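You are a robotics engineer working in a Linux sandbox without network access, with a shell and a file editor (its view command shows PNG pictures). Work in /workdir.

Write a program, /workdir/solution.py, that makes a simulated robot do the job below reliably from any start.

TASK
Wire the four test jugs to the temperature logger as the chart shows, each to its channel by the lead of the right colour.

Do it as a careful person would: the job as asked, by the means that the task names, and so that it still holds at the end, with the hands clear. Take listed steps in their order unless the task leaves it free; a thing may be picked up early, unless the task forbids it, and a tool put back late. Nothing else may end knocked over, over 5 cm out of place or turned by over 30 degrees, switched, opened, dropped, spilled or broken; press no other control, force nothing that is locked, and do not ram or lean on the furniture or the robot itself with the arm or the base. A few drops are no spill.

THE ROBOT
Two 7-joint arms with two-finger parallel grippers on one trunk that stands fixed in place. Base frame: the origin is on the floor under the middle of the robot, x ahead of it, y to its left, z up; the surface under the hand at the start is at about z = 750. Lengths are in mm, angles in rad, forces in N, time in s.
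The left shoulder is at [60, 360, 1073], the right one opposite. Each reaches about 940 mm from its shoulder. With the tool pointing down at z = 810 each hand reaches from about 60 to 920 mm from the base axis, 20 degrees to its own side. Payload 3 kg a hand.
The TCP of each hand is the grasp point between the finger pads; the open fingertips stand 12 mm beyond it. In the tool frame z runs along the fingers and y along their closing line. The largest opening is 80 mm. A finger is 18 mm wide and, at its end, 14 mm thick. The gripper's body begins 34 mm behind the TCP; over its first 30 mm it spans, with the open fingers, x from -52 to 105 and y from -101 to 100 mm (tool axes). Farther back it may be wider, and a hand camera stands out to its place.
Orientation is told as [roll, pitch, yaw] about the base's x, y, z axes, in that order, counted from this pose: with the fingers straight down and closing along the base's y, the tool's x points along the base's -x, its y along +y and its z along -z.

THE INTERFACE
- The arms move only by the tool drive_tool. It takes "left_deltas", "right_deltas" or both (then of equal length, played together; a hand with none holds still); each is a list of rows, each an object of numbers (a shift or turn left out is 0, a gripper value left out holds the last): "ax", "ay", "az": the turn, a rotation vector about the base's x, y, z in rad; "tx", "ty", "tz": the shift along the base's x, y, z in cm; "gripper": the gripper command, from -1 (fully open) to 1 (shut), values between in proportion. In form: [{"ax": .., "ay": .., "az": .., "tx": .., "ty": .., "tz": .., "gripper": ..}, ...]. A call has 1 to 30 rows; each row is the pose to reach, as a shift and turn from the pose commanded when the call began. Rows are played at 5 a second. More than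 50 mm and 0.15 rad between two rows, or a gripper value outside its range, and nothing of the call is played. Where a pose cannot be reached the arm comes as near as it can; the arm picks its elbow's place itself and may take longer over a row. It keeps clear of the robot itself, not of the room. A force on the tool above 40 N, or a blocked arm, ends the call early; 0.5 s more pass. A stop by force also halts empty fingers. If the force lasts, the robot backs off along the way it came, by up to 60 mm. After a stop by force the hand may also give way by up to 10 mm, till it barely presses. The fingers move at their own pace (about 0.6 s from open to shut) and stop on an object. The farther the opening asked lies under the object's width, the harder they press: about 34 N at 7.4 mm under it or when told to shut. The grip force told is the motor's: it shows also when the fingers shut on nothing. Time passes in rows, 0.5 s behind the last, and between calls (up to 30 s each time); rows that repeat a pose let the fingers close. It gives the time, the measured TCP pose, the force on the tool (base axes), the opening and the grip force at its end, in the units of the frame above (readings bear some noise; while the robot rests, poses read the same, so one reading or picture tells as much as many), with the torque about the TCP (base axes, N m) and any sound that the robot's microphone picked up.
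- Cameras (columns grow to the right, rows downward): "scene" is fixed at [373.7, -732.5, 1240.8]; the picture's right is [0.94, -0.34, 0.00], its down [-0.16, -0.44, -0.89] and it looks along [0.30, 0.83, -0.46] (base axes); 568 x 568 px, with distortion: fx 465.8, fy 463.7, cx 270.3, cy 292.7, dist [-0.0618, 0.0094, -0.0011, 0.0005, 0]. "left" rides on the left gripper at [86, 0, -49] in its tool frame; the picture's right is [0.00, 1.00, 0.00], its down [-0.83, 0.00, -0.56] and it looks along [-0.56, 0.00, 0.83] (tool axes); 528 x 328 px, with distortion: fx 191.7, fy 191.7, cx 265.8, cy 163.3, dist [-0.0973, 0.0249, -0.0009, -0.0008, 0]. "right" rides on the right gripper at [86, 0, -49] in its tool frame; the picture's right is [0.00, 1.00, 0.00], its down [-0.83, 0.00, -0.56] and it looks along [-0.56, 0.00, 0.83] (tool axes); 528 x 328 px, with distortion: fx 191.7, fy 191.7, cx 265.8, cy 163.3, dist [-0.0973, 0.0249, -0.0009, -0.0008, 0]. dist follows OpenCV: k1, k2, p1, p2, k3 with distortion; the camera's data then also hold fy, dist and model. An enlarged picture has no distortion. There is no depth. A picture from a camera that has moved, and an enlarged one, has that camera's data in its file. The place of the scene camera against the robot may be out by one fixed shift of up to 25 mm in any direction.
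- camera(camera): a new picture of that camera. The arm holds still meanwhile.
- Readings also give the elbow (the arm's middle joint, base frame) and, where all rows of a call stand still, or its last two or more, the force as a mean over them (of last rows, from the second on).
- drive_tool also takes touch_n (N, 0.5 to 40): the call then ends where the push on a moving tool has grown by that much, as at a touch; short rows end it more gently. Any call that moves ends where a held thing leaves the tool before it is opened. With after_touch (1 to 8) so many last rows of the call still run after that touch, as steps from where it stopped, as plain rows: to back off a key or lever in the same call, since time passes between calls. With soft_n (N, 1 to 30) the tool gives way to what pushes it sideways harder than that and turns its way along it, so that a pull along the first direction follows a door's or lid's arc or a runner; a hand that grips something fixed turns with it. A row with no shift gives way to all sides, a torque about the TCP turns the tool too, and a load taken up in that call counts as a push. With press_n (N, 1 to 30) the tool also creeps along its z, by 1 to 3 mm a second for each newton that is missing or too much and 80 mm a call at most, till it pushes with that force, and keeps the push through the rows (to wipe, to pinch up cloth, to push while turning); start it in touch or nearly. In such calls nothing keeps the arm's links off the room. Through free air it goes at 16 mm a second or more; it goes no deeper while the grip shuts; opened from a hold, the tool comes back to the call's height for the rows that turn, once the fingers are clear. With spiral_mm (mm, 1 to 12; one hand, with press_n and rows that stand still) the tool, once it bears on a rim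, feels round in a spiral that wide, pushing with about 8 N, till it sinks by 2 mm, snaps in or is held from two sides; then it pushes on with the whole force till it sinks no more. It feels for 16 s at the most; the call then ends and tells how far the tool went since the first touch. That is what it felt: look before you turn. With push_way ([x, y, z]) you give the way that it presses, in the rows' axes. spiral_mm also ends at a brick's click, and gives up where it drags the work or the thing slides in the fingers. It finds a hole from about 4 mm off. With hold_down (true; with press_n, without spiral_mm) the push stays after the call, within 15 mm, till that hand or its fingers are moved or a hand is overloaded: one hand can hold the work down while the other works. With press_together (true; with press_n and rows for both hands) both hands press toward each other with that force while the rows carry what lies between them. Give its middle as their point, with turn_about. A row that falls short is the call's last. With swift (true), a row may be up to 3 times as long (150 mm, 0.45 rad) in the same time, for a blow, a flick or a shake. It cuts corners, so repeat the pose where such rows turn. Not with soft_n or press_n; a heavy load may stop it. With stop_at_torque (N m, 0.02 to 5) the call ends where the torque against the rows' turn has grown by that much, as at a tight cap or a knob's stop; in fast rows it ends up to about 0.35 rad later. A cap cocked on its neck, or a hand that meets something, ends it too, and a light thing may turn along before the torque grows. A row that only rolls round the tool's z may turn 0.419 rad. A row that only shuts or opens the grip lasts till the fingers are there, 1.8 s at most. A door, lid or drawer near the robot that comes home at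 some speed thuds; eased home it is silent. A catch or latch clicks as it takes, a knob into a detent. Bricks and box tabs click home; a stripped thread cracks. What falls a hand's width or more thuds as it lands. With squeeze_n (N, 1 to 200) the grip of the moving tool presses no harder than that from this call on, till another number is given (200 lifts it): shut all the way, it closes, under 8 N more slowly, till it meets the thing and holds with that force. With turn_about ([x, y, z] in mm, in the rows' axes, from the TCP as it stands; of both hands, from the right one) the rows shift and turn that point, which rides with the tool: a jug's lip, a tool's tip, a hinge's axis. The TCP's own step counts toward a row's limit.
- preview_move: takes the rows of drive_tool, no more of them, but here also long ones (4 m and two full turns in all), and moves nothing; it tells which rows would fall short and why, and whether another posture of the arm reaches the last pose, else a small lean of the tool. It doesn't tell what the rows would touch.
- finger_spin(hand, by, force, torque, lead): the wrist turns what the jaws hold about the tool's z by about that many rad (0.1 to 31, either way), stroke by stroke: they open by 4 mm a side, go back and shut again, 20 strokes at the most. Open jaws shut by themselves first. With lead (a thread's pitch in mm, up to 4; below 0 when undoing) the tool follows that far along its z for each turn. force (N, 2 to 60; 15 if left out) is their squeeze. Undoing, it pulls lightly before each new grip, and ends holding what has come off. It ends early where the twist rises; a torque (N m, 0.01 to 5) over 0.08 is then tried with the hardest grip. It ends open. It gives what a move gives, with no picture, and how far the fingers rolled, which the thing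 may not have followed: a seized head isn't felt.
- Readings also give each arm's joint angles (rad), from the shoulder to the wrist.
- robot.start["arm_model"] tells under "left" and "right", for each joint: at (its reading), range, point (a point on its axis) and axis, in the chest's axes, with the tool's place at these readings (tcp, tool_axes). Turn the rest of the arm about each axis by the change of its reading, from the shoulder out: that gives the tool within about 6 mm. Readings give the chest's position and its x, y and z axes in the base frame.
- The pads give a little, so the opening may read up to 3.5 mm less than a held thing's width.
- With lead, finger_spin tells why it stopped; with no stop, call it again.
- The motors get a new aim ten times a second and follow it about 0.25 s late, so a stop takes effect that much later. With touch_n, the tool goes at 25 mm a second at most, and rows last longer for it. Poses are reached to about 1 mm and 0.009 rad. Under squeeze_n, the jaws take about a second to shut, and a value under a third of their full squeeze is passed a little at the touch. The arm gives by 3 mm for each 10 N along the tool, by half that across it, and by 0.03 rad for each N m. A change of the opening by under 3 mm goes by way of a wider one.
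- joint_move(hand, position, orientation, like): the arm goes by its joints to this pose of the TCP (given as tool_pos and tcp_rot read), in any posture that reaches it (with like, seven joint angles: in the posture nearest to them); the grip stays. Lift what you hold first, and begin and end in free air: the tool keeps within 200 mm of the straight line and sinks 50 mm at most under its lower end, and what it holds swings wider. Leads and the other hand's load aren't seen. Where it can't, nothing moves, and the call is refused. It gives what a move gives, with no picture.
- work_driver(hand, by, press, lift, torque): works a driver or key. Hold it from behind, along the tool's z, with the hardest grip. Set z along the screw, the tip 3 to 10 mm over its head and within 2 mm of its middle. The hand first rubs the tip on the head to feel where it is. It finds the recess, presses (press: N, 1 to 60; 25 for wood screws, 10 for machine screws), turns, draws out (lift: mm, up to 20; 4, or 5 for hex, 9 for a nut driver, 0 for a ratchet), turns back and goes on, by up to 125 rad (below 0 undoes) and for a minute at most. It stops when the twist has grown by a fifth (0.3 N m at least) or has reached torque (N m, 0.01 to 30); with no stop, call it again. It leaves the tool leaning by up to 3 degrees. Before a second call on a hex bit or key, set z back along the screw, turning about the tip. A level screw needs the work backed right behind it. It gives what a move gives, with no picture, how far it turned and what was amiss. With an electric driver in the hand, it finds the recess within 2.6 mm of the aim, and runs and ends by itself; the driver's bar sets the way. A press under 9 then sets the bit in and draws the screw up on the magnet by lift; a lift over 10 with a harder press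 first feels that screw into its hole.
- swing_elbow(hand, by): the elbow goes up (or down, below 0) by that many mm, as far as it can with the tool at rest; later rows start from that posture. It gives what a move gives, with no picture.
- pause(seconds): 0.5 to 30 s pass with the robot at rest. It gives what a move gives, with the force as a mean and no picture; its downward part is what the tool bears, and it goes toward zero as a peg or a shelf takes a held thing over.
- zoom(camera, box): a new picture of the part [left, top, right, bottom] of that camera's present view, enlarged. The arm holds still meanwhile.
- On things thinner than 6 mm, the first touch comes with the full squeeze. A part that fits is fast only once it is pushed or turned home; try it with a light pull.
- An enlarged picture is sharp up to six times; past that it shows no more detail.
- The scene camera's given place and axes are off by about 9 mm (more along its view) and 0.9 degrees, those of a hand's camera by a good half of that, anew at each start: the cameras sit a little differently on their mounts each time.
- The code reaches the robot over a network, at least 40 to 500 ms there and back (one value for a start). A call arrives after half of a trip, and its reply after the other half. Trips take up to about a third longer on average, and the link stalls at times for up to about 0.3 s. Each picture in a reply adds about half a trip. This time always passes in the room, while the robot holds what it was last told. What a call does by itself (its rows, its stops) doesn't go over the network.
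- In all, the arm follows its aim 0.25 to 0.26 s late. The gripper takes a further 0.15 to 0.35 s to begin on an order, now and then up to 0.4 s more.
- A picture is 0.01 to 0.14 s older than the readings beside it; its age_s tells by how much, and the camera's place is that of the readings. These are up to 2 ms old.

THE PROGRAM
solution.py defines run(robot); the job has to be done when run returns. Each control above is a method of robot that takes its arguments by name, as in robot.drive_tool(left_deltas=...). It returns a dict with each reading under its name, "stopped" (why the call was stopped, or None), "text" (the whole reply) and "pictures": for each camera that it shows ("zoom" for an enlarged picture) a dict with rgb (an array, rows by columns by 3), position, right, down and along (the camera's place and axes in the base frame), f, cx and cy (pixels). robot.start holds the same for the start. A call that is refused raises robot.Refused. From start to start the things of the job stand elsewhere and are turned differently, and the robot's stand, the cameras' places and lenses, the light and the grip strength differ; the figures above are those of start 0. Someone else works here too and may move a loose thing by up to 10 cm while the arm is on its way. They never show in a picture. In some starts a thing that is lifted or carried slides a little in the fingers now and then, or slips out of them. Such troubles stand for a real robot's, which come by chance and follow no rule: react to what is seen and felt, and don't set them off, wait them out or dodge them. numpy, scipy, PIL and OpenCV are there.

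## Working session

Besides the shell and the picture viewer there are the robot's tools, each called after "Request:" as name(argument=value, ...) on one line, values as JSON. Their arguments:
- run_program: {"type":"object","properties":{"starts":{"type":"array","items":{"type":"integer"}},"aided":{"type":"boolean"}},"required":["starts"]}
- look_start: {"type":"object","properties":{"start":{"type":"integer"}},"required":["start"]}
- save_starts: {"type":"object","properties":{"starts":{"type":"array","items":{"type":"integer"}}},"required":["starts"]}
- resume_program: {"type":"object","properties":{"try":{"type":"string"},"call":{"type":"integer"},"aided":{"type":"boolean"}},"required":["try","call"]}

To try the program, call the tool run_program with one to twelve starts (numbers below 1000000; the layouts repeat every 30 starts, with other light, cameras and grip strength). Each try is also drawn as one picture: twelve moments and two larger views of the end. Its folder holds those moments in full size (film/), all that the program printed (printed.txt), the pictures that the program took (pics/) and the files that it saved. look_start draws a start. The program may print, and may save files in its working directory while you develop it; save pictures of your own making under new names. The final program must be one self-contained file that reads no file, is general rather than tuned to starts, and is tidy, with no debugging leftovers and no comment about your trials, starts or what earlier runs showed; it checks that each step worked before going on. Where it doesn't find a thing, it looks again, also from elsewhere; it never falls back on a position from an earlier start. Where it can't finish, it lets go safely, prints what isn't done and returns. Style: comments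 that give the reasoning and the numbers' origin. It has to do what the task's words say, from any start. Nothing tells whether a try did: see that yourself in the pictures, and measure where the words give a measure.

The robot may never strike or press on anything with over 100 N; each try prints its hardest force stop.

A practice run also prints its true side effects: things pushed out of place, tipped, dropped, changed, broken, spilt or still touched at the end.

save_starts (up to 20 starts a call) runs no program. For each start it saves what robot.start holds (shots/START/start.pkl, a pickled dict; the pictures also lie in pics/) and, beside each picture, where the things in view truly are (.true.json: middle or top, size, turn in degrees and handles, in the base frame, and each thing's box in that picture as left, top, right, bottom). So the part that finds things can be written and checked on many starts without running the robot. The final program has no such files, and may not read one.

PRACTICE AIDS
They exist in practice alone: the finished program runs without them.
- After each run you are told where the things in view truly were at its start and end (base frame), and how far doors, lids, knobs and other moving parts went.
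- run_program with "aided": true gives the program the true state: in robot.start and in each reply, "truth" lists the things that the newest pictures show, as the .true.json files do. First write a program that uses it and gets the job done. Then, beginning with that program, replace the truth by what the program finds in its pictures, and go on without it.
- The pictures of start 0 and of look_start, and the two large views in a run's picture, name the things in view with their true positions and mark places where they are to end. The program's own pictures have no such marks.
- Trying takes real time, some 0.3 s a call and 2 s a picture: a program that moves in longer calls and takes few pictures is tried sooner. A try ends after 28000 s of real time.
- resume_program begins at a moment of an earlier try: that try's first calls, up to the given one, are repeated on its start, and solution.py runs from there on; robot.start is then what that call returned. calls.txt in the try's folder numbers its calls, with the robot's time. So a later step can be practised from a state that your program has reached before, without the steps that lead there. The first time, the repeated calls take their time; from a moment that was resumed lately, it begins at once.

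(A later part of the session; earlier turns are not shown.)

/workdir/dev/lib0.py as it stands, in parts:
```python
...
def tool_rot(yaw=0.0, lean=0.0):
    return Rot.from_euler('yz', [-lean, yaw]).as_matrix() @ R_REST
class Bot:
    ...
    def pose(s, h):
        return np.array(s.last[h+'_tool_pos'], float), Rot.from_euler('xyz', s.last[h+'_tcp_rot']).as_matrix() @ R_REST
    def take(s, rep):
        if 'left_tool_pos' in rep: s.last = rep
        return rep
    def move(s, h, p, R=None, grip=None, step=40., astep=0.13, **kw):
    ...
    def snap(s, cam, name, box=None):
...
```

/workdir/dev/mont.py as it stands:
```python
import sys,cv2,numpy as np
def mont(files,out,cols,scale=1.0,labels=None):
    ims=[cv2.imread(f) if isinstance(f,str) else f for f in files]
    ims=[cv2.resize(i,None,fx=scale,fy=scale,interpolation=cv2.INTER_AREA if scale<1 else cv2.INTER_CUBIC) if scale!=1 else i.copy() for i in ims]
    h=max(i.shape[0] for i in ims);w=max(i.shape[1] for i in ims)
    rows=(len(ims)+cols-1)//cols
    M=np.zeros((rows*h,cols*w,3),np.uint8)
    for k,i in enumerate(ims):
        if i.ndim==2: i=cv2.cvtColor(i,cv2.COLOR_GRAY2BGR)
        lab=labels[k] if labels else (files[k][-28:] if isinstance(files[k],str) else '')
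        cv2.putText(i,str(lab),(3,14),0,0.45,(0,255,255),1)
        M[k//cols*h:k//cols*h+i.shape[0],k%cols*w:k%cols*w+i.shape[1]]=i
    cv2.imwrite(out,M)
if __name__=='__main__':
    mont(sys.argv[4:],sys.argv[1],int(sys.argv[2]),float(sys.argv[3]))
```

View /workdir/v/a.png

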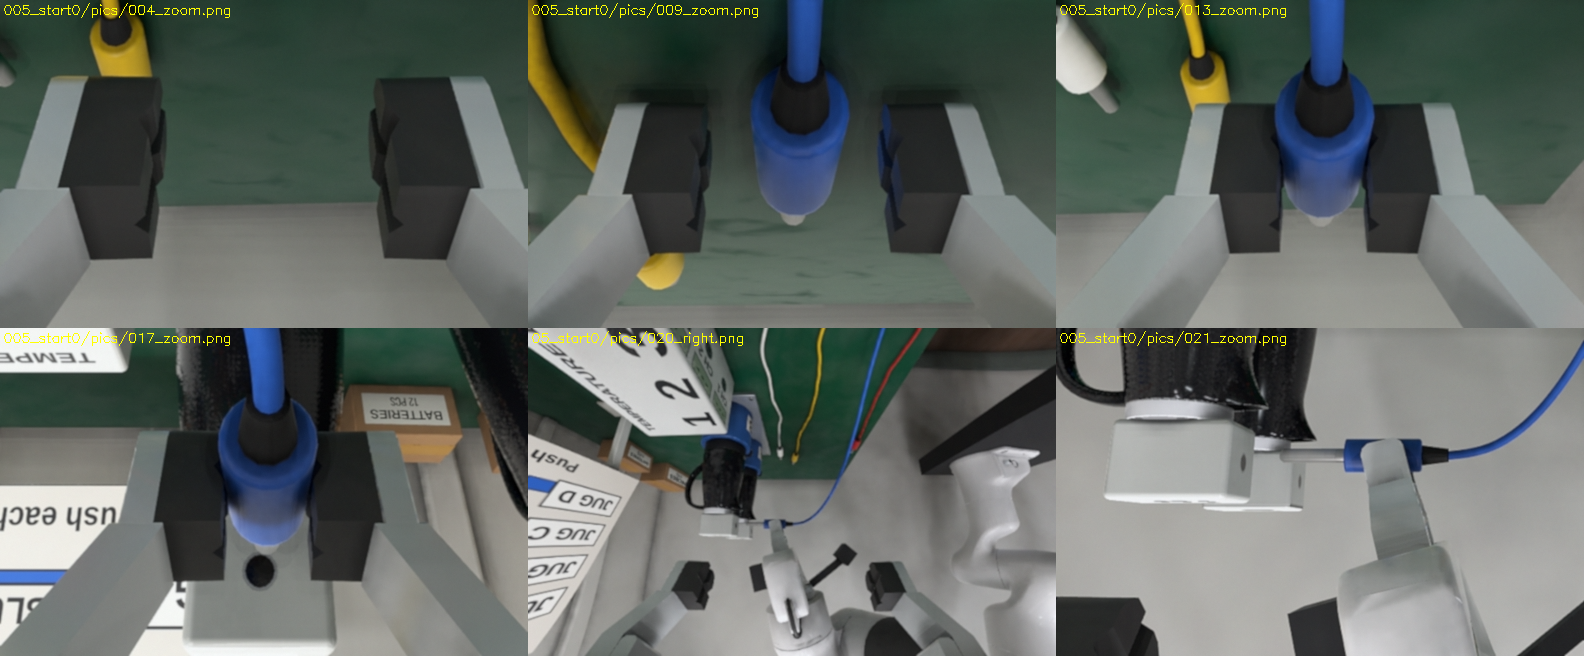

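View /workdir/v/b.png

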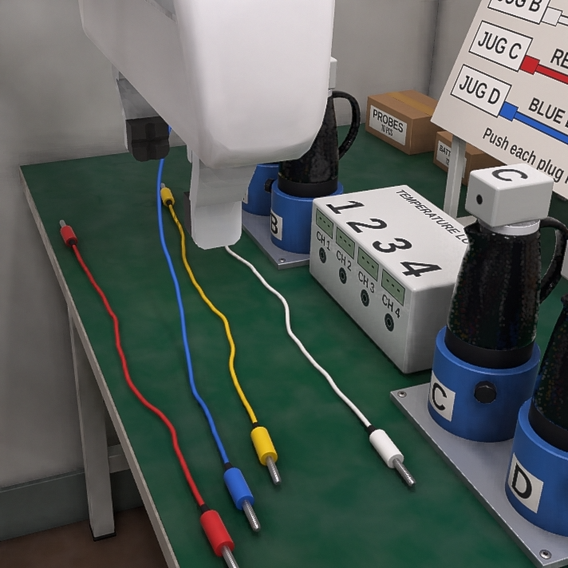

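```bash
cd /workdir; cat dev/lib0.py > solution.py; cat >> solution.py <<'E'
def plugs(p,c='blue'): return [(t['name'],t['centre'],t['yaw'],t['tilt']) for t in p['truth'] if c+' plug' in t['name']]
def exact(b,h,p,R):
    p=np.array(p,float); b.move(h,p,R)
    for k in range(3):
        e=p-b.pose(h)[0]
        if np.linalg.norm(e)<.4: break
        b.move(h,b.cmd[h][0]+e,R)
def push(b,h,n,st):
    for k in range(n):
        rep=b.take(b.r.drive_tool(**{h+'_deltas':[dict(tx=st/10)]*4}))
        b.cmd[h]=(b.cmd[h][0]+[st,0,0],b.cmd[h][1])
        print(np.round(b.cmd[h][0],1),rep[h+'_tool_pos'],rep[h+'_mean force'],rep[h+'_moment'],rep['stopped'],[l for l in rep['text'].split('\n') if not l.startswith(('left','right','chest','t:'))])
        if np.linalg.norm(rep[h+'_mean force'])>22: break
def run(robot):
    b = Bot(robot)
    D = np.radians
    b.move('right',[450,-420,1100])
    yaw=D(85); d=np.array([np.cos(yaw),np.sin(yaw),0]); c=np.array([600,234,757.5])
    g=c-12*d; R=tool_rot(yaw,D(15))
    b.move('left',g+[0,0,60],R,grip=30)
    exact(b,'left',g+[0,0,8],R)
    b.move('left',b.cmd['left'][0],R,grip=0)
    b.move('left',g+[0,0,60],R)
    R=tool_rot(0,D(15))
    b.move('left',[620,135,972],R)
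    exact(b,'left',[685,135,973.5],R); p=b.snap('left','at',[180,190,352,297]); print(plugs(p))
    push(b,'left',30,2)
    p=b.snap('left','in',[180,190,352,297]); print(plugs(p))
    push(b,'left',4,-1.5)
    b.move('left',b.cmd['left'][0],R,grip=26)
    p=b.snap('left','rel',[180,190,352,297]); print(plugs(p))
    b.move('left',b.cmd['left'][0]+[-20,0,50],R)
    p=b.snap('left','rel2');  print(plugs(p))
    b.move('left',[500,350,1080],R)
    b.move('right',[550,-200,950],tool_rot(D(-90),D(15)),grip=30)
    p=b.snap('right','r'); print(plugs(p))
    q=[q for q in plugs(p) if q[1][2]<800][0]
    yaw=D(q[2]%180+90 if q[2]%180>90 else q[2]%180-90); d=np.array([np.cos(yaw),np.sin(yaw),0]); c=np.array(q[1][:2]+[757.5])
    g=c-12*d; R=tool_rot(yaw,D(15))
    b.move('right',g+[0,0,60],R,grip=30)
    exact(b,'right',g+[0,0,8],R)
    b.move('right',b.cmd['right'][0],R,grip=0)
    b.move('right',g+[0,0,60],R)
    R=tool_rot(0,D(15))
    b.move('right',[650,-75,820],R)
    exact(b,'right',[680,-75,802.5],R); p=b.snap('right','at2',[180,190,352,297]); print(plugs(p))
    push(b,'right',30,2)
    p=b.snap('right','in2',[180,190,352,297]); print(plugs(p))
    p=b.snap('scene','sc',[280,220,400,340])
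    push(b,'right',4,-1.5)
    b.move('right',b.cmd['right'][0],R,grip=26)
    b.move('right',b.cmd['right'][0]+[-30,0,50],R)
    b.move('right',[600,-100,1000],R,grip=80)
    p=b.snap('right','end',[130,60,400,228]); print(plugs(p))
    b.move('right',[400,-450,1150],R)
    p=b.snap('scene','sc',[200,170,430,400]); print(plugs(p))
E
```

```text
(no output)
```

Request:
run_program(starts=[0], aided=true)

```text
start 0: the program ran to its end; ended at 161 s after 97 calls; force stops 0; side effects: none; picture: runs/006_start0/film.png
truly, at the start (base frame, mm): yellow lead middle [616.0, 52.0, 753.0]; yellow plug middle [651.0, 327.0, 757.0], turned 173.0 degrees; yellow plug middle [579.0, -223.0, 757.0], turned 172.0 degrees; white lead middle [682.0, 16.0, 753.0]; white plug middle [689.0, 293.0, 757.0], turned -175.0 degrees; white plug middle [675.0, -261.0, 757.0], turned 176.0 degrees; red lead middle [506.0, -26.0, 753.0]; red plug middle [500.0, 251.0, 757.0], turned -178.0 degrees; red plug middle [510.0, -302.0, 757.0], turned -180.0 degrees; blue lead middle [575.0, -42.0, 753.0]; blue plug middle [600.0, 234.0, 757.0], turned 175.0 degrees; blue plug middle [548.0, -317.0, 757.0], turned 174.0 degrees
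truly, at the end (base frame, mm): yellow lead middle [616.0, 52.0, 753.0]; yellow plug middle [652.0, 326.0, 758.0], turned -11.0 degrees; yellow plug middle [581.0, -223.0, 757.0], turned -6.0 degrees; white lead middle [682.0, 16.0, 753.0]; white plug middle [689.0, 293.0, 757.0], turned -175.0 degrees; white plug middle [675.0, -261.0, 757.0], turned 176.0 degrees; red lead middle [506.0, -26.0, 753.0]; red plug middle [500.0, 251.0, 757.0], turned -178.0 degrees; red plug middle [510.0, -302.0, 757.0], turned -180.0 degrees; blue lead middle [614.0, 50.0, 835.0]; blue plug middle [737.0, 135.0, 967.0], turned 93.0 degrees; blue plug middle [737.0, -75.0, 793.0], turned -89.0 degrees
41, -0.36, -4.72] [-0.01, 0.2, -0.03] None []
[711.2 -75.  803.8] [709.0, -74.8, 801.0] [-4.53, -0.14, -5.66] [0.02, 0.23, 0.0] None []
[713.2 -75.  803.8] [710.8, -74.8, 801.1] [-3.86, -1.38, -5.98] [-0.03, 0.25, -0.04] None []
[715.2 -75.  803.8] [713.4, -75.1, 801.0] [-5.22, -1.23, -5.04] [0.02, 0.16, -0.07] None []
[717.2 -75.  803.8] [714.5, -74.8, 801.1] [-8.7, -2.53, -3.7] [-0.02, 0.16, -0.07] None []
[719.2 -75.  803.8] [715.1, -75.1, 801.1] [-12.05, -2.54, -4.3] [-0.04, 0.19, -0.12] None []
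[721.2 -75.  803.8] [717.5, -74.9, 801.1] [-12.13, -2.88, -2.99] [0.0, 0.13, -0.11] None []
[723.2 -75.  803.8] [719.5, -74.9, 801.0] [-10.94, -2.04, -2.88] [0.01, 0.12, -0.1] None []
[725.2 -75.  803.8] [721.6, -75.1, 801.0] [-10.85, -3.16, -3.28] [-0.01, 0.12, -0.08] None []
[727.2 -75.  803.8] [723.2, -74.9, 800.9] [-11.55, -4.12, -3.07] [-0.06, 0.09, -0.11] None []
[729.2 -75.  803.8] [725.5, -74.9, 800.7] [-11.43, -2.24, -3.15] [0.0, 0.08, -0.05] None ['heard: snap']
[731.2 -75.  803.8] [725.8, -74.9, 800.8] [-14.13, -3.25, -3.95] [-0.05, 0.09, -0.07] None []
[733.2 -75.  803.8] [725.9, -74.9, 800.8] [-22.5, -4.98, -2.39] [-0.03, 0.05, -0.13] None []
[('blue plug', [737.0, 135.0, 967.0], 93.0, 91), ('blue plug', [737.0, -75.0, 794.0], -89.0, 89)]
[731.7 -75.  803.8] [725.9, -74.9, 800.8] [-17.63, -3.39, -3.35] [-0.03, 0.07, -0.1] None []
[730.2 -75.  803.8] [725.9, -74.9, 800.7] [-13.72, -1.35, -3.02] [-0.03, 0.07, -0.05] None []
[728.7 -75.  803.8] [725.9, -75.0, 800.7] [-8.27, 0.73, -5.65] [0.05, 0.15, -0.01] None []
[727.2 -75.  803.8] [725.8, -75.0, 800.6] [-3.55, 0.89, -5.12] [0.02, 0.13, 0.01] None []
move right [727.2 -75.  803.8] err [-1.4  0.  -3.2] [0.0019 0.0048 0.0025] None [0.1, -0.2, 0.4] 25.7 [-2.199, -0.949, 2.546, 1.616, 0.674, 0.541, 0.056] [] t 152.2
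move right [697.2 -75.  853.8] err [-0.2  0.2 -0.2] [ 0.     -0.0022  0.002 ] None [-0.3, 0.6, -0.2] 25.7 [-2.079, -0.799, 2.461, 1.775, 0.646, 0.552, 0.068] [] t 153.5
move right [ 600. -100. 1000.] err [-0.3 -2.7 -0.2] [ 0.     -0.0022  0.    ] None [-0.2, -0.5, 0.8] 79.9 [-1.576, -0.298, 2.016, 2.166, 0.255, 0.62, 0.298] [] t 155.6
[('blue plug', [737.0, 135.0, 967.0], 93.0, 91), ('blue plug', [737.0, -75.0, 793.0], -89.0, 89)]
move right [ 400. -450. 1150.] err [-1.6 -2.4  0.1] [-0.0019 -0.0052 -0.0025] None [0.3, -1.1, 0.1] 79.9 [-2.361, 1.237, 2.403, 2.597, -0.803, 1.41, 0.429] [] t 159.7
[('blue plug', [737.0, 135.0, 967.0], 93.0, 91), ('blue plug', [737.0, -75.0, 793.0], -89.0, 89)]
```

```bash
cd /workdir; d=runs/006_start0; sed -n '13,72p' $d/printed.txt | cut -c1-190 | sed 's/None \[\]//'; rm v/*; python3 dev/mont.py v/a.png 3 1 $(ls $d/pics/*.png | grep -v 000_ | tail -3)
```

```text
[688.1 134.  973.9] [687.0, 134.1, 974.0] [0.03, -0.05, 0.11] [-0.02, 0.04, 0.01] 
[690.1 134.  973.9] [689.4, 134.3, 973.9] [0.17, -0.01, -0.28] [0.05, 0.0, 0.0] 
[692.1 134.  973.9] [691.4, 134.6, 973.7] [-0.03, -0.12, -0.04] [-0.02, 0.01, -0.01] 
[694.1 134.  973.9] [693.5, 134.0, 974.9] [-0.21, -0.09, -0.13] [0.01, -0.01, -0.01] 
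[696.1 134.  973.9] [695.4, 133.3, 974.6] [-0.12, 0.03, -0.18] [0.0, -0.03, -0.04] 
[698.1 134.  973.9] [697.3, 133.6, 974.7] [-1.91, 1.66, 0.82] [0.02, -0.04, 0.06] 
[700.1 134.  973.9] [699.1, 134.3, 975.0] [-1.36, 2.17, 1.24] [0.0, -0.02, 0.09] 
[702.1 134.  973.9] [701.4, 134.1, 974.8] [-1.19, 2.32, 1.29] [0.02, -0.06, 0.1] 
[704.1 134.  973.9] [703.6, 134.1, 974.9] [-1.64, 2.5, 1.42] [0.01, -0.08, 0.1] 
[706.1 134.  973.9] [705.4, 134.1, 974.7] [-2.45, 2.87, 3.13] [0.04, -0.11, 0.13] 
[708.1 134.  973.9] [706.7, 133.9, 975.0] [-3.61, 2.95, 2.38] [0.03, -0.12, 0.16] 
[710.1 134.  973.9] [708.7, 134.2, 975.0] [-2.98, 1.93, 2.23] [0.03, -0.09, 0.12] 
[712.1 134.  973.9] [711.2, 134.3, 974.8] [-2.38, 1.66, 2.01] [0.07, -0.11, 0.09] 
[714.1 134.  973.9] [712.9, 134.0, 974.8] [-4.97, 3.32, 2.25] [0.05, -0.11, 0.15] 
[716.1 134.  973.9] [713.5, 134.3, 974.9] [-6.51, 2.2, 2.24] [-0.03, -0.08, 0.13] 
[718.1 134.  973.9] [714.5, 134.2, 974.9] [-9.05, 2.73, 2.62] [0.05, -0.07, 0.09] 
[720.1 134.  973.9] [716.6, 134.2, 974.7] [-9.88, 3.55, 2.65] [0.03, -0.05, 0.13] 
[722.1 134.  973.9] [718.5, 134.1, 974.9] [-9.62, 4.89, 3.15] [0.05, -0.08, 0.17] 
[724.1 134.  973.9] [720.3, 134.2, 975.0] [-9.22, 3.55, 2.82] [0.03, -0.05, 0.1] 
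[726.1 134.  973.9] [722.9, 134.3, 974.9] [-9.2, 3.98, 2.27] [0.03, -0.01, 0.11] 
[728.1 134.  973.9] [725.1, 134.4, 974.6] [-12.13, 4.37, 2.87] [0.02, -0.01, 0.09] None ['heard: snap']
[730.1 134.  973.9] [725.1, 134.4, 974.6] [-22.69, 5.34, 4.12] [0.04, 0.0, 0.11] 
[('blue plug', [737.0, 135.0, 967.0], 91.0, 90), ('blue plug', [543.0, -257.0, 758.0], 176.0, 90)]
[728.6 134.  973.9] [725.2, 134.5, 974.5] [-19.07, 4.27, 3.84] [0.03, 0.06, 0.06] 
[727.1 134.  973.9] [725.1, 134.5, 974.4] [-8.32, 1.79, 2.11] [0.0, 0.01, 0.02] 
[725.6 134.  973.9] [725.1, 134.6, 974.3] [-4.74, 0.96, 2.29] [0.0, 0.03, -0.03] 
[724.1 134.  973.9] [725.0, 134.7, 974.2] [1.73, -2.16, 1.5] [-0.03, -0.05, -0.08] 
move left [724.1 134.  973.9] err [ 0.1  1.2 -0. ] [-0.0019 -0.0012  0.0015] None [-0.4, 0.3, 0.2] 25.7 [0.435, 0.449, -0.106, 1.784, -0.066, 0.663, 0.393] [] t 66.9
[('blue plug', [737.0, 135.0, 967.0], 94.0, 91), ('blue plug', [543.0, -257.0, 758.0], 176.0, 90)]
move left [ 704.1  134.  1023.9] err [ 0.4 -0.3  2. ] [-0.0019 -0.0032  0.0015] None [-0.8, -0.1, 0.5] 25.7 [0.45, 0.332, -0.108, 1.82, -0.08, 0.744, 0.407] [] t 69.0
[('blue plug', [737.0, 135.0, 967.0], 94.0, 91), ('blue plug', [543.0, -257.0, 758.0], 176.0, 90)]
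move left [ 500.  350. 1080.] err [ 1.4 -0.8 -3.2] [-0.0019 -0.0012  0.0015] None [-0.4, 0.6, -0.5] 25.7 [0.297, -0.469, -0.265, 2.597, -0.19, 0.744, 0.168] [] t 73.0
move right [ 550. -200.  950.] err [ 0.  -1.9 -0.8] [-0.0002  0.0019 -0.0027] None [-0.6, 0.0, -0.5] 29.8 [-1.391, -0.723, 1.696, 2.22, 0.567, 0.993, 1.529] [] t 77.7
[('blue plug', [737.0, 135.0, 967.0], 94.0, 91), ('blue plug', [543.0, -257.0, 758.0], 176.0, 90)]
move right [ 543.8 -245.   817.5] err [-2.7  1.2  1.6] [-0.0005 -0.0038 -0.0044] None [-0.1, 0.1, -0.1] 29.8 [-1.656, -0.833, 2.035, 2.292, 0.799, 0.735, 1.449] [] t 80.0
move right [ 543.8 -245.   765.5] err [-2.6  1.6  2.7] [-0.0005 -0.0038 -0.0024] None [0.5, 0.0, 1.0] 29.8 [-1.756, -0.913, 2.173, 2.25, 0.895, 0.665, 1.412] [] t 81.3
move right [ 546.5 -246.7  762.8] err [-2.1  1.3  1.8] [-0.0005 -0.0038 -0.0024] None [0.2, 0.1, 0.0] 29.8 [-1.772, -0.922, 2.182, 2.239, 0.902, 0.663, 1.405] [] t 82.5
move right [ 545.9 -246.3  763.7] err [-1.3  0.7  0.9] [-0.0005 -0.0038 -0.0024] None [0.8, -0.2, 0.0] 29.8 [-1.773, -0.922, 2.182, 2.239, 0.902, 0.661, 1.405] [] t 83.6
move right [ 545.1 -245.7  764.6] err [-0.5  0.1  0. ] [-0.0005 -0.0038 -0.0024] None [-0.7, -0.1, -0.8] 29.8 [-1.773, -0.922, 2.182, 2.239, 0.902, 0.661, 1.405] [] t 84.7
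move right [ 545.1 -245.7  764.6] err [-1.3  0.2  0.1] [-0.0005 -0.0038 -0.0024] None [0.2, 0.1, 0.9] 13.5 [-1.77, -0.92, 2.182, 2.241, 0.902, 0.661, 1.405] [] t 86.3
move right [ 543.8 -245.   817.5] err [-1.4 -0.6  1. ] [-0.0005 -0.0038 -0.0024] None [0.1, 0.7, -0.7] 13.5 [-1.667, -0.829, 2.04, 2.29, 0.794, 0.731, 1.447] [] t 87.6
move right [650. -75. 820.] err [-0.6 -0.5 -0.1] [-0.0019 -0.0022 -0.0045] None [-0.3, 0.9, -1.8] 13.6 [-2.073, -0.74, 2.55, 1.941, 0.614, 0.4, 0.101] [] t 91.1
move right [680.  -75.  802.5] err [-3.1 -1.  -1.2] [-0.0019 -0.0022 -0.0045] None [0.1, 0.4, 1.0] 13.6 [-2.142, -0.829, 2.58, 1.826, 0.635, 0.422, 0.082] [] t 92.3
move right [683.1 -74.  803.7] err [-1.9 -1.3 -0.7] [-0.0039 -0.0002 -0.005 ] None [0.1, -0.3, -1.1] 13.6 [-2.143, -0.838, 2.574, 1.808, 0.632, 0.436, 0.086] [] t 93.4
move right [681.9 -73.7 803.2] err [-1.2  0.  -1.3] [-0.0039 -0.0022 -0.005 ] None [0.4, 0.4, 0.1] 13.6 [-2.142, -0.84, 2.574, 1.808, 0.632, 0.435, 0.089] [] t 94.7
move right [681.2 -75.  803.8] err [-1.2 -0.4 -1.1] [-0.0019 -0.0002 -0.0045] None [-0.1, -0.6, 0.3] 13.6 [-2.142, -0.834, 2.574, 1.813, 0.634, 0.433, 0.086] [] t 95.8
[('blue plug', [737.0, 135.0, 967.0], 93.0, 91), ('blue plug', [691.0, -75.0, 796.0], -91.0, 90)]
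[683.2 -75.  803.8] [681.4, -75.6, 802.8] [-0.02, 0.17, -0.22] [-0.02, 0.02, -0.01] 
[685.2 -75.  803.8] [684.7, -74.9, 803.2] [0.04, 0.02, 0.0] [0.01, 0.02, 0.03] 
[687.2 -75.  803.8] [686.9, -74.4, 803.3] [-0.25, -0.04, -0.06] [-0.03, 0.04, 0.01] 
[689.2 -75.  803.8] [689.1, -74.7, 802.5] [-0.11, -0.12, -0.19] [0.0, -0.01, -0.01] 
[691.2 -75.  803.8] [691.7, -74.4, 804.1] [0.01, 0.34, -0.3] [-0.01, -0.03, -0.03] 
[693.2 -75.  803.8] [693.3, -74.3, 803.2] [-0.08, -0.19, -0.2] [0.03, 0.0, -0.04] 
[695.2 -75.  803.8] [695.6, -74.9, 803.6] [-0.13, 0.01, -0.33] [0.03, -0.01, 0.01] 
[697.2 -75.  803.8] [696.1, -74.9, 804.0] [-3.67, 0.77, -0.38] [0.0, 0.0, 0.02] 
[699.2 -75.  803.8] [697.5, -74.5, 802.2] [-5.78, -0.92, -2.1] [-0.02, 0.1, -0.03] 
[701.2 -75.  803.8] [700.7, -74.8, 800.8] [-2.91, -0.5, -4.79] [0.0, 0.3, 0.05] 
[703.2 -75.  803.8] [702.4, -75.1, 800.9] [-2.44, 2.21, -4.48] [0.0, 0.27, 0.09] 
[705.2 -75.  803.8] [703.5, -74.9, 801.1] [-3.22, 0.5, -5.43] [0.0, 0.25, 0.02] 
[707.2 -75.  803.8] [706.0, -74.9, 800.9] [-2.56, 0.02, -5.06] [-0.02, 0.24, 0.04] 
```

View /workdir/v/a.png

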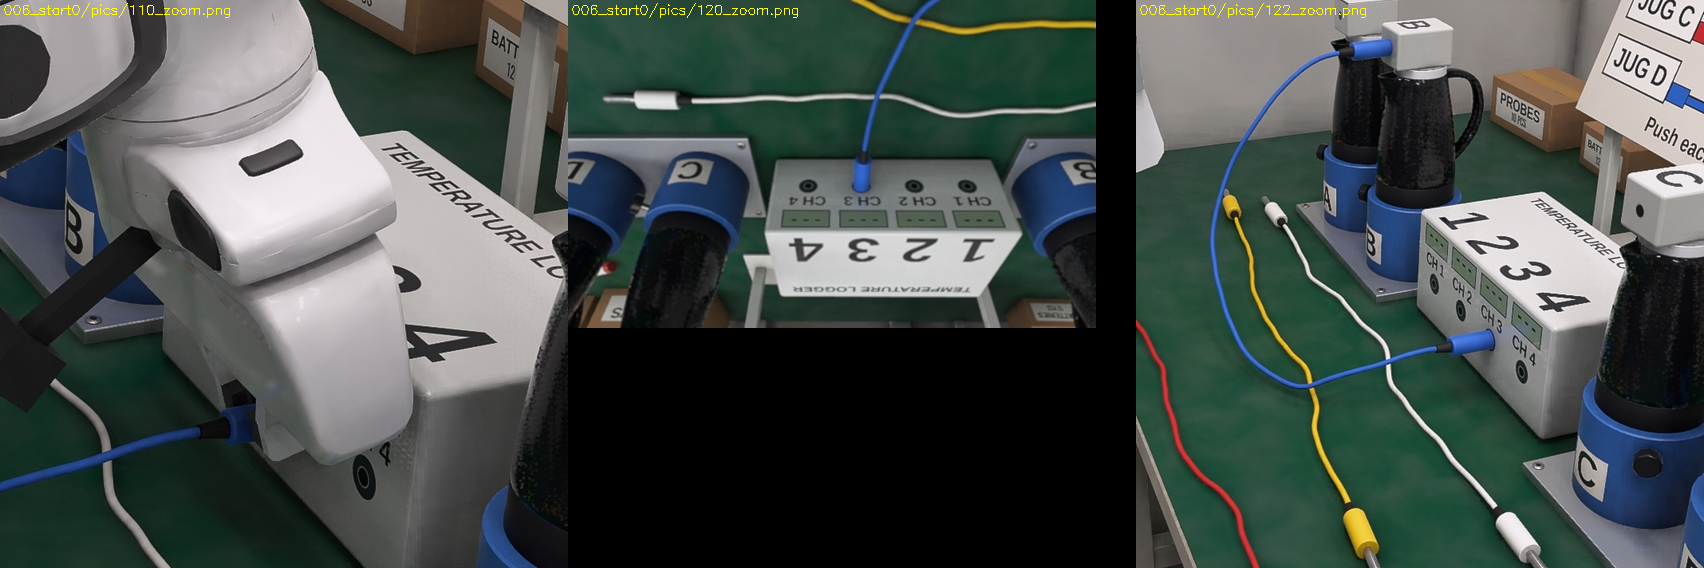

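```bash
mkdir -p /workdir/src; cd /workdir/src; cat > 10_base.py <<'E'
import itertools

import cv2
import numpy as np
from scipy import ndimage
from scipy.optimize import least_squares, linear_sum_assignment
from scipy.spatial.transform import Rotation

DEG = np.pi / 180
HANDS = ("left", "right")
SIDE = {"left": 1, "right": -1}
UP = np.array([0.0, 0.0, 1.0])

# The hand, from the robot's data sheet.
TOOL_AT_REST = np.diag([-1.0, 1.0, -1.0])
FULL_OPENING = 80.0
FINGER_TIP, FINGER_WIDTH, FINGER_THICKNESS = 12.0, 18.0, 14.0
ROW_MM, ROW_RAD, MAX_ROWS = 45.0, 0.14, 30      # a little under the limits of a row

# Sizes of the bolted-down rig, measured with the hand cameras. Where it stands is found anew.
CHANNEL_PITCH, CHANNEL_HEIGHT, CHANNEL_RING = 50.0, 44.0, 17.0
JUG_SOCKET_HEIGHT, JUG_HOLE = 217.0, 8.5
JUG_OFFSETS = (300.0, 185.0, -185.0, -300.0)


class Trouble(Exception):
    """A step did not work; the message says what was seen or felt."""


def unit(v):
    return v / np.linalg.norm(v, axis=-1, keepdims=True)


def wrap(angle):
    return (angle + np.pi) % (2 * np.pi) - np.pi


def heading(yaw, pitch=0.0):
    return np.array([np.cos(yaw) * np.cos(pitch), np.sin(yaw) * np.cos(pitch), np.sin(pitch)])


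def tool_axes(yaw, lean, roll=0.0):
    """Tool axes for a hand that faces along yaw, its fingertips swung ahead by lean."""
    return Rotation.from_euler("xyz", [roll, -lean, yaw]).as_matrix() @ TOOL_AT_REST


def pose(point, yaw=0.0, lean=0.0):
    """A pose is [x, y, z, yaw, lean, roll]. Its yaw is not wrapped: it says which way to turn."""
    return np.r_[point, yaw, lean, 0.0]


# ---------------------------------------------------------------------------- cameras and arms

class View:
    """An enlarged (so undistorted) picture together with its pinhole camera."""

    def __init__(self, rgb, place, axes, f, centre):
        self.rgb, self.place, self.axes, self.f, self.centre = rgb, place, axes, f, centre

    def remounted(self, error):
        """The same picture from a camera shifted and turned by error, in its own axes."""
        return View(self.rgb, self.place + self.axes @ error[:3],
                    self.axes @ Rotation.from_rotvec(error[3:]).as_matrix(), self.f, self.centre)

    def project(self, points):
        local = (np.asarray(points, float) - self.place) @ self.axes
        return local[..., :2] / np.maximum(local[..., 2:], 1.0) * self.f + self.centre

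    def rays(self, pixels):
        flat = (np.asarray(pixels, float) - self.centre) / self.f
        return unit(np.concatenate([flat, np.ones_like(flat[..., :1])], -1) @ self.axes.T)

    def on_plane(self, pixels, axis, value):
        """Where the pixels' rays meet the plane on which that coordinate has that value."""
        rays = self.rays(pixels)
        return self.place + rays * (value - self.place[axis]) / rays[..., axis:axis + 1]

    def shows(self, points):
        pixels = self.project(points)
        return np.all((pixels >= 0) & (pixels <= np.array(self.rgb.shape[1::-1]) - 1), -1)

    def sample(self, points):
        """The colours at a two-dimensional array of points."""
        pixels = self.project(points).astype(np.float32)
        return cv2.remap(self.rgb.astype(np.float32), pixels[..., 0], pixels[..., 1],
                         cv2.INTER_LINEAR, borderMode=cv2.BORDER_REPLICATE)


class Link:
    """The robot, its newest readings, and the frame in which the program thinks."""

    def __init__(self, robot):
        self.robot = robot
        self.readings = robot.start
        # Until the rig is found, the origin is at table height under the robot's middle.
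        self.origin, self.yaw = np.array([0.0, 0.0, 750.0]), 0.0

    @property
    def axes(self):
        return Rotation.from_euler("z", self.yaw).as_matrix()

    def from_base(self, point):
        return (np.asarray(point, float) - self.origin) @ self.axes

    def shift_frame(self, origin, yaw):
        self.origin = self.origin + self.axes @ origin
        self.yaw += yaw

    def call(self, control, **arguments):
        reply = getattr(self.robot, control)(**arguments)
        if "left_tool_pos" in reply:
            self.readings = reply
        return reply


class Arm:
    """One arm with its gripper and hand camera."""

    def __init__(self, link, name):
        self.link, self.name, self.side = link, name, SIDE[name]
        self.mount_error = np.zeros(6)
        self.yaw = 0.0
        self.lens = link.robot.start["pictures"][name]
        self.easy_posture = list(self.read("joint angles"))
        axes = tool_axes(*self.pose[3:])
        self.camera_place = (link.from_base(self.lens["position"]) - self.pose[:3]) @ axes
        self.camera_axes = axes.T @ np.array([self.lens[k] for k in ("right", "down", "along")]).T

    def read(self, what):
        return self.link.readings[f"{self.name}_{what}"]

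    @property
    def pose(self):
        roll, pitch, yaw = self.read("tcp_rot")
        yaw = self.yaw + wrap(yaw - self.link.yaw - self.yaw)
        return np.r_[self.link.from_base(self.read("tool_pos")), yaw, -pitch, roll]

    def rows(self, poses, opening=None):
        """Rows count from the measured pose, so that each call takes out the last one's error."""
        now, rows = self.pose, []
        for target in poses:
            shift = self.link.axes @ (target[:3] - now[:3]) / 10
            turn = Rotation.from_matrix(tool_axes(*target[3:]) @ tool_axes(*now[3:]).T)
            values = np.r_[shift, self.link.axes @ turn.as_rotvec()].tolist()
            rows.append(dict(zip(("tx", "ty", "tz", "ax", "ay", "az"), values)))
            if opening is not None:
                rows[-1]["gripper"] = float(1 - 2 * opening / FULL_OPENING)
        return rows

    def steps(self, waypoints, row_mm=ROW_MM, row_rad=ROW_RAD):
        steps, last = [], self.pose
        for point in waypoints:
            gap = point - last
            count = max(np.linalg.norm(gap[:3]) / row_mm, np.linalg.norm(gap[3:]) / row_rad, 1)
            steps += list(np.linspace(last, point, int(np.ceil(count)) + 1)[1:])
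            last = point
        return steps

    def drive(self, poses, opening=None, **options):
        rows = {f"{self.name}_deltas": self.rows(poses, opening)}
        self.yaw = (self.pose[3] + poses[-1][3]) / 2
        reply = self.link.call("drive_tool", **rows, **options)
        self.yaw = self.pose[3]
        return reply

    def move(self, *waypoints, opening=None, row_mm=ROW_MM):
        """Go through free air; raises Trouble if the arm is stopped or falls short."""
        steps = self.steps(waypoints, row_mm)
        per_call = int(3.0 / ROW_RAD)       # keeps a call's turn under half a circle
        for first in range(0, len(steps), per_call):
            reply = self.drive(steps[first:first + per_call], opening)
            if reply["stopped"]:
                raise Trouble(reply["stopped"])
        miss = self.pose - waypoints[-1]
        if np.linalg.norm(miss[:3]) > 12 or np.linalg.norm(miss[3:]) > 4 * DEG:
            raise Trouble(f"the {self.name} arm fell short of a pose")

    def settle(self, target, within=0.6):
        """A move ends up to 3 mm off; short moves take that out."""
        for _ in range(3):
            if np.linalg.norm(self.pose[:3] - target[:3]) > within:
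                self.move(target)

    def grip(self, opening, **options):
        self.drive([self.pose] * 2, opening, **options)
        return self.read("gripper_width")

    def look(self, points, margin=0.0):
        """An enlarged picture that takes in these points and margin mm around them."""
        now, lens = self.pose, self.lens
        in_tool = (np.reshape(points, (-1, 3)) - now[:3]) @ tool_axes(*now[3:])
        local = (in_tool - self.camera_place) @ self.camera_axes
        local = np.vstack([local + [margin, margin, 0], local - [margin, margin, 0]])
        flat = np.clip(local[:, :2] / np.maximum(local[:, 2:], 1.0), -1.6, 1.6)
        k1, k2 = lens.get("dist", (0, 0))[:2]
        r2 = np.sum(flat ** 2, 1, keepdims=True)
        pixels = flat * (1 + k1 * r2 + k2 * r2 ** 2) * lens["f"] + [lens["cx"], lens["cy"]]
        size = np.array(lens["rgb"].shape[1::-1])
        low = np.clip(pixels.min(0), 0, size - 40)
        high = np.clip(pixels.max(0), low + 40, size)
        box = [int(round(v)) for v in (*low, *high)]
        picture = self.link.call("zoom", camera=self.name, box=box)["pictures"]["zoom"]
        axes = self.link.axes.T @ np.array([picture[k] for k in ("right", "down", "along")]).T
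        view = View(picture["rgb"], self.link.from_base(picture["position"]), axes, picture["f"],
                    np.array([picture["cx"], picture["cy"]]))
        return view.remounted(self.mount_error)

E
cat > 20_rig.py <<'E'

# ---------------------------------------------------------------------------- the rig

def dark_ovals(view):
    """Centres and long axes (pixels) of the oval spots that are darker than their ground."""
    grey = cv2.GaussianBlur(view.rgb.mean(2).astype(np.float32), (0, 0), 0.7)
    ground = cv2.morphologyEx(grey, cv2.MORPH_CLOSE, np.ones((25, 25)))
    ovals = []
    for level in (0.6, 0.7, 0.5):
        dark = (grey < level * ground).astype(np.uint8)
        for outline in cv2.findContours(dark, cv2.RETR_LIST, cv2.CHAIN_APPROX_NONE)[0]:
            if len(outline) < 12:
                continue
            (x, y), (short, long), _ = cv2.fitEllipse(outline)
            if short <= 0.4 * long or any(np.hypot(x - o[0], y - o[1]) < 3 and long < o[2] + 3
                                          for o in ovals):
                continue
            if abs(cv2.contourArea(outline) / (np.pi / 4 * short * long) - 1) < 0.1:
                ovals.append((x, y, long))
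    return np.reshape(ovals, (-1, 3))


def find_channels(view):
    """The logger's sockets, left to right: four rings of the right size, evenly in a row."""
    ovals = dark_ovals(view)
    ovals = ovals[view.rays(ovals[:, :2])[:, 2] < -0.2]
    spots = view.on_plane(ovals[:, :2], 2, CHANNEL_HEIGHT)
    sizes = ovals[:, 2] / view.f * ((spots - view.place) @ view.axes[:, 2])
    spots = spots[(sizes > 0.6 * CHANNEL_RING) & (sizes < 1.5 * CHANNEL_RING)]
    best, best_miss = None, 4.0
    for first, last in itertools.permutations(spots, 2):
        span = first - last
        if abs(np.linalg.norm(span) - 3 * CHANNEL_PITCH) < 15 and span[1] > 2.3 * CHANNEL_PITCH:
            row = np.linspace(first, last, 4)
            miss = np.linalg.norm(row[:, None] - spots, axis=2).min(1).max()
            if miss < best_miss and all(socket_centre(view, spot, CHANNEL_RING, 5, unit(span))
                                        is not None for spot in row):
                best, best_miss = row, miss
    return best


def upright_grid(centre, half_width, half_height, step, left=(0, 1, 0)):
    """Points of an upright patch that faces the robot, ordered as a person in front sees it."""
    across, down = np.meshgrid(np.arange(-half_width, half_width + step / 2, step),
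                               np.arange(-half_height, half_height + step / 2, step))
    return centre - across[..., None] * np.asarray(left) - down[..., None] * UP


def socket_centre(view, guess, diameter, reach, left=(0, 1, 0)):
    """The middle of the dark disc of that diameter within reach of guess, or None.

    The picture is rectified on to the rig's front, where a socket is a true circle; one that
    a finger or a lead partly hides is not round, and is left out.
    """
    step = 0.25
    half = reach + diameter
    grid = upright_grid(guess, half, half, step, left)
    grey = cv2.GaussianBlur(view.sample(grid).mean(2), (0, 0), 1.0)
    ground = cv2.morphologyEx(grey, cv2.MORPH_CLOSE, np.ones((int(1.4 * diameter / step),) * 2))
    dark = ((grey < 0.6 * ground) & view.shows(grid)).astype(np.uint8)
    found = []
    for outline in cv2.findContours(dark, cv2.RETR_LIST, cv2.CHAIN_APPROX_NONE)[0]:
        moments = cv2.moments(outline)
        if abs(2 * step * np.sqrt(moments["m00"] / np.pi) / diameter - 1) > 0.25:
            continue
        middle = np.array([moments["m10"], moments["m01"]]) / moments["m00"]
        radii = np.linalg.norm(outline[:, 0] - middle, axis=1)
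        across, down = middle * step - half
        if radii.std() < 0.08 * radii.mean() and np.hypot(across, down) < reach:
            found.append((radii.std(), guess - across * np.asarray(left) - down * UP))
    return min(found, key=lambda item: item[0])[1] if found else None

E
cd ..; cat > dev/cov.py <<'E'
exec(open('src/10_base.py').read())
cp=np.array([86,0,-49.]); ca=np.array([[0,1,0],[-.8268,0,-.5625],[-.5625,0,.8268]]).T
P=np.array([[0,75-50*k,44] for k in range(4)]+[[0,y,217] for y in JUG_OFFSETS],float)
def test(plan):
    obs=[]
    for s in (1,-1):
        for (x,y,z,yaw,lean),idx in plan:
            A=tool_axes(s*yaw*DEG,lean*DEG); v=View(None,np.array([x,s*y,z])+A@cp,A@ca,1,np.zeros(2))
            for i in idx:
                i=i if s==1 else (3-i if i<4 else 11-i)
                f=v.project(P[i]); r=unit(P[i]-v.place)
                hid=f[1]>.25 and .3<abs(f[0])<.45+f[1]*.7
                ok=abs(f[0])<1.4 and abs(f[1])<.85 and not hid and r[0]>.5
                if s==1: print(i,np.round(f,2),round(r[0],2),'' if ok else 'X',end='; ')
                if ok: obs.append((s,v,i))
            if s==1: print()
    def res(q):
        o=[]
        for s,v,i in obs:
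            w=v.remounted(q[:6] if s==1 else q[6:12]); X=P[i]+q[12+3*i:15+3*i]
            o+=list(np.cross(X-w.place,w.rays(v.project(P[i])))/.25)
        return np.array(o)
    J=np.array([(res(np.eye(36)[k]*1e-5))/1e-5 for k in range(36)]).T
    sd=np.sqrt(np.diag(np.linalg.inv(J.T@J+1e-4*np.eye(36)))); print(np.round(sd[:3],2),np.round(sd[3:6]/DEG,2),np.round(sd[12:].reshape(8,3)[[0,4,5]],2).tolist())
L=[0,1,2,3];Jg=[4,5]
test([((-150,170,240,0,35),L+Jg),((-80,240,225,0,15),Jg),((-130,290,240,-45,15),Jg+[0,1]),((-130,150,190,45,15),Jg+[0,1]),((-130,60,110,35,0),L),((-130,40,110,-45,0),L),((-70,20,110,0,30),L)])
E
python3 dev/cov.py
```

```text
0 [-0.32 -0.29] 0.76 ; 1 [-0.49 -0.29] 0.72 ; 2 [-0.65 -0.29] 0.68 ; 3 [-0.82 -0.29] 0.63 ; 4 [0.55 0.32] 0.89 X; 5 [0.06 0.32] 1.0 ; 
4 [0.39 0.58] 0.93 X; 5 [-0.36  0.58] 0.94 X; 
4 [0.59 0.48] 0.93 X; 5 [0.08 0.59] 0.74 ; 0 [-0.15  0.14] 0.48 X; 1 [-0.22  0.18] 0.44 X; 
4 [0.06 0.87] 0.67 X; 5 [-0.42  0.88] 0.89 X; 0 [-0.68 -0.19] 0.76 ; 1 [-0.96 -0.35] 0.74 ; 
0 [-0.3   0.49] 0.84 ; 1 [-0.54  0.41] 0.87 X; 2 [-0.82  0.31] 0.86 ; 3 [-1.16  0.19] 0.81 ; 
0 [0.64 0.34] 0.85 X; 1 [0.4  0.45] 0.81 X; 2 [0.21 0.54] 0.75 ; 3 [0.04 0.62] 0.67 ; 
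0 [0.3  0.08] 0.89 ; 1 [0.03 0.08] 0.93 ; 2 [-0.25  0.08] 0.91 ; 3 [-0.53  0.08] 0.83 ; 
[0.41 0.42 0.28] [0.08 0.1  0.05] [[0.32, 0.27, 0.47], [91.29, 91.29, 91.29], [0.47, 0.38, 0.48]]
```

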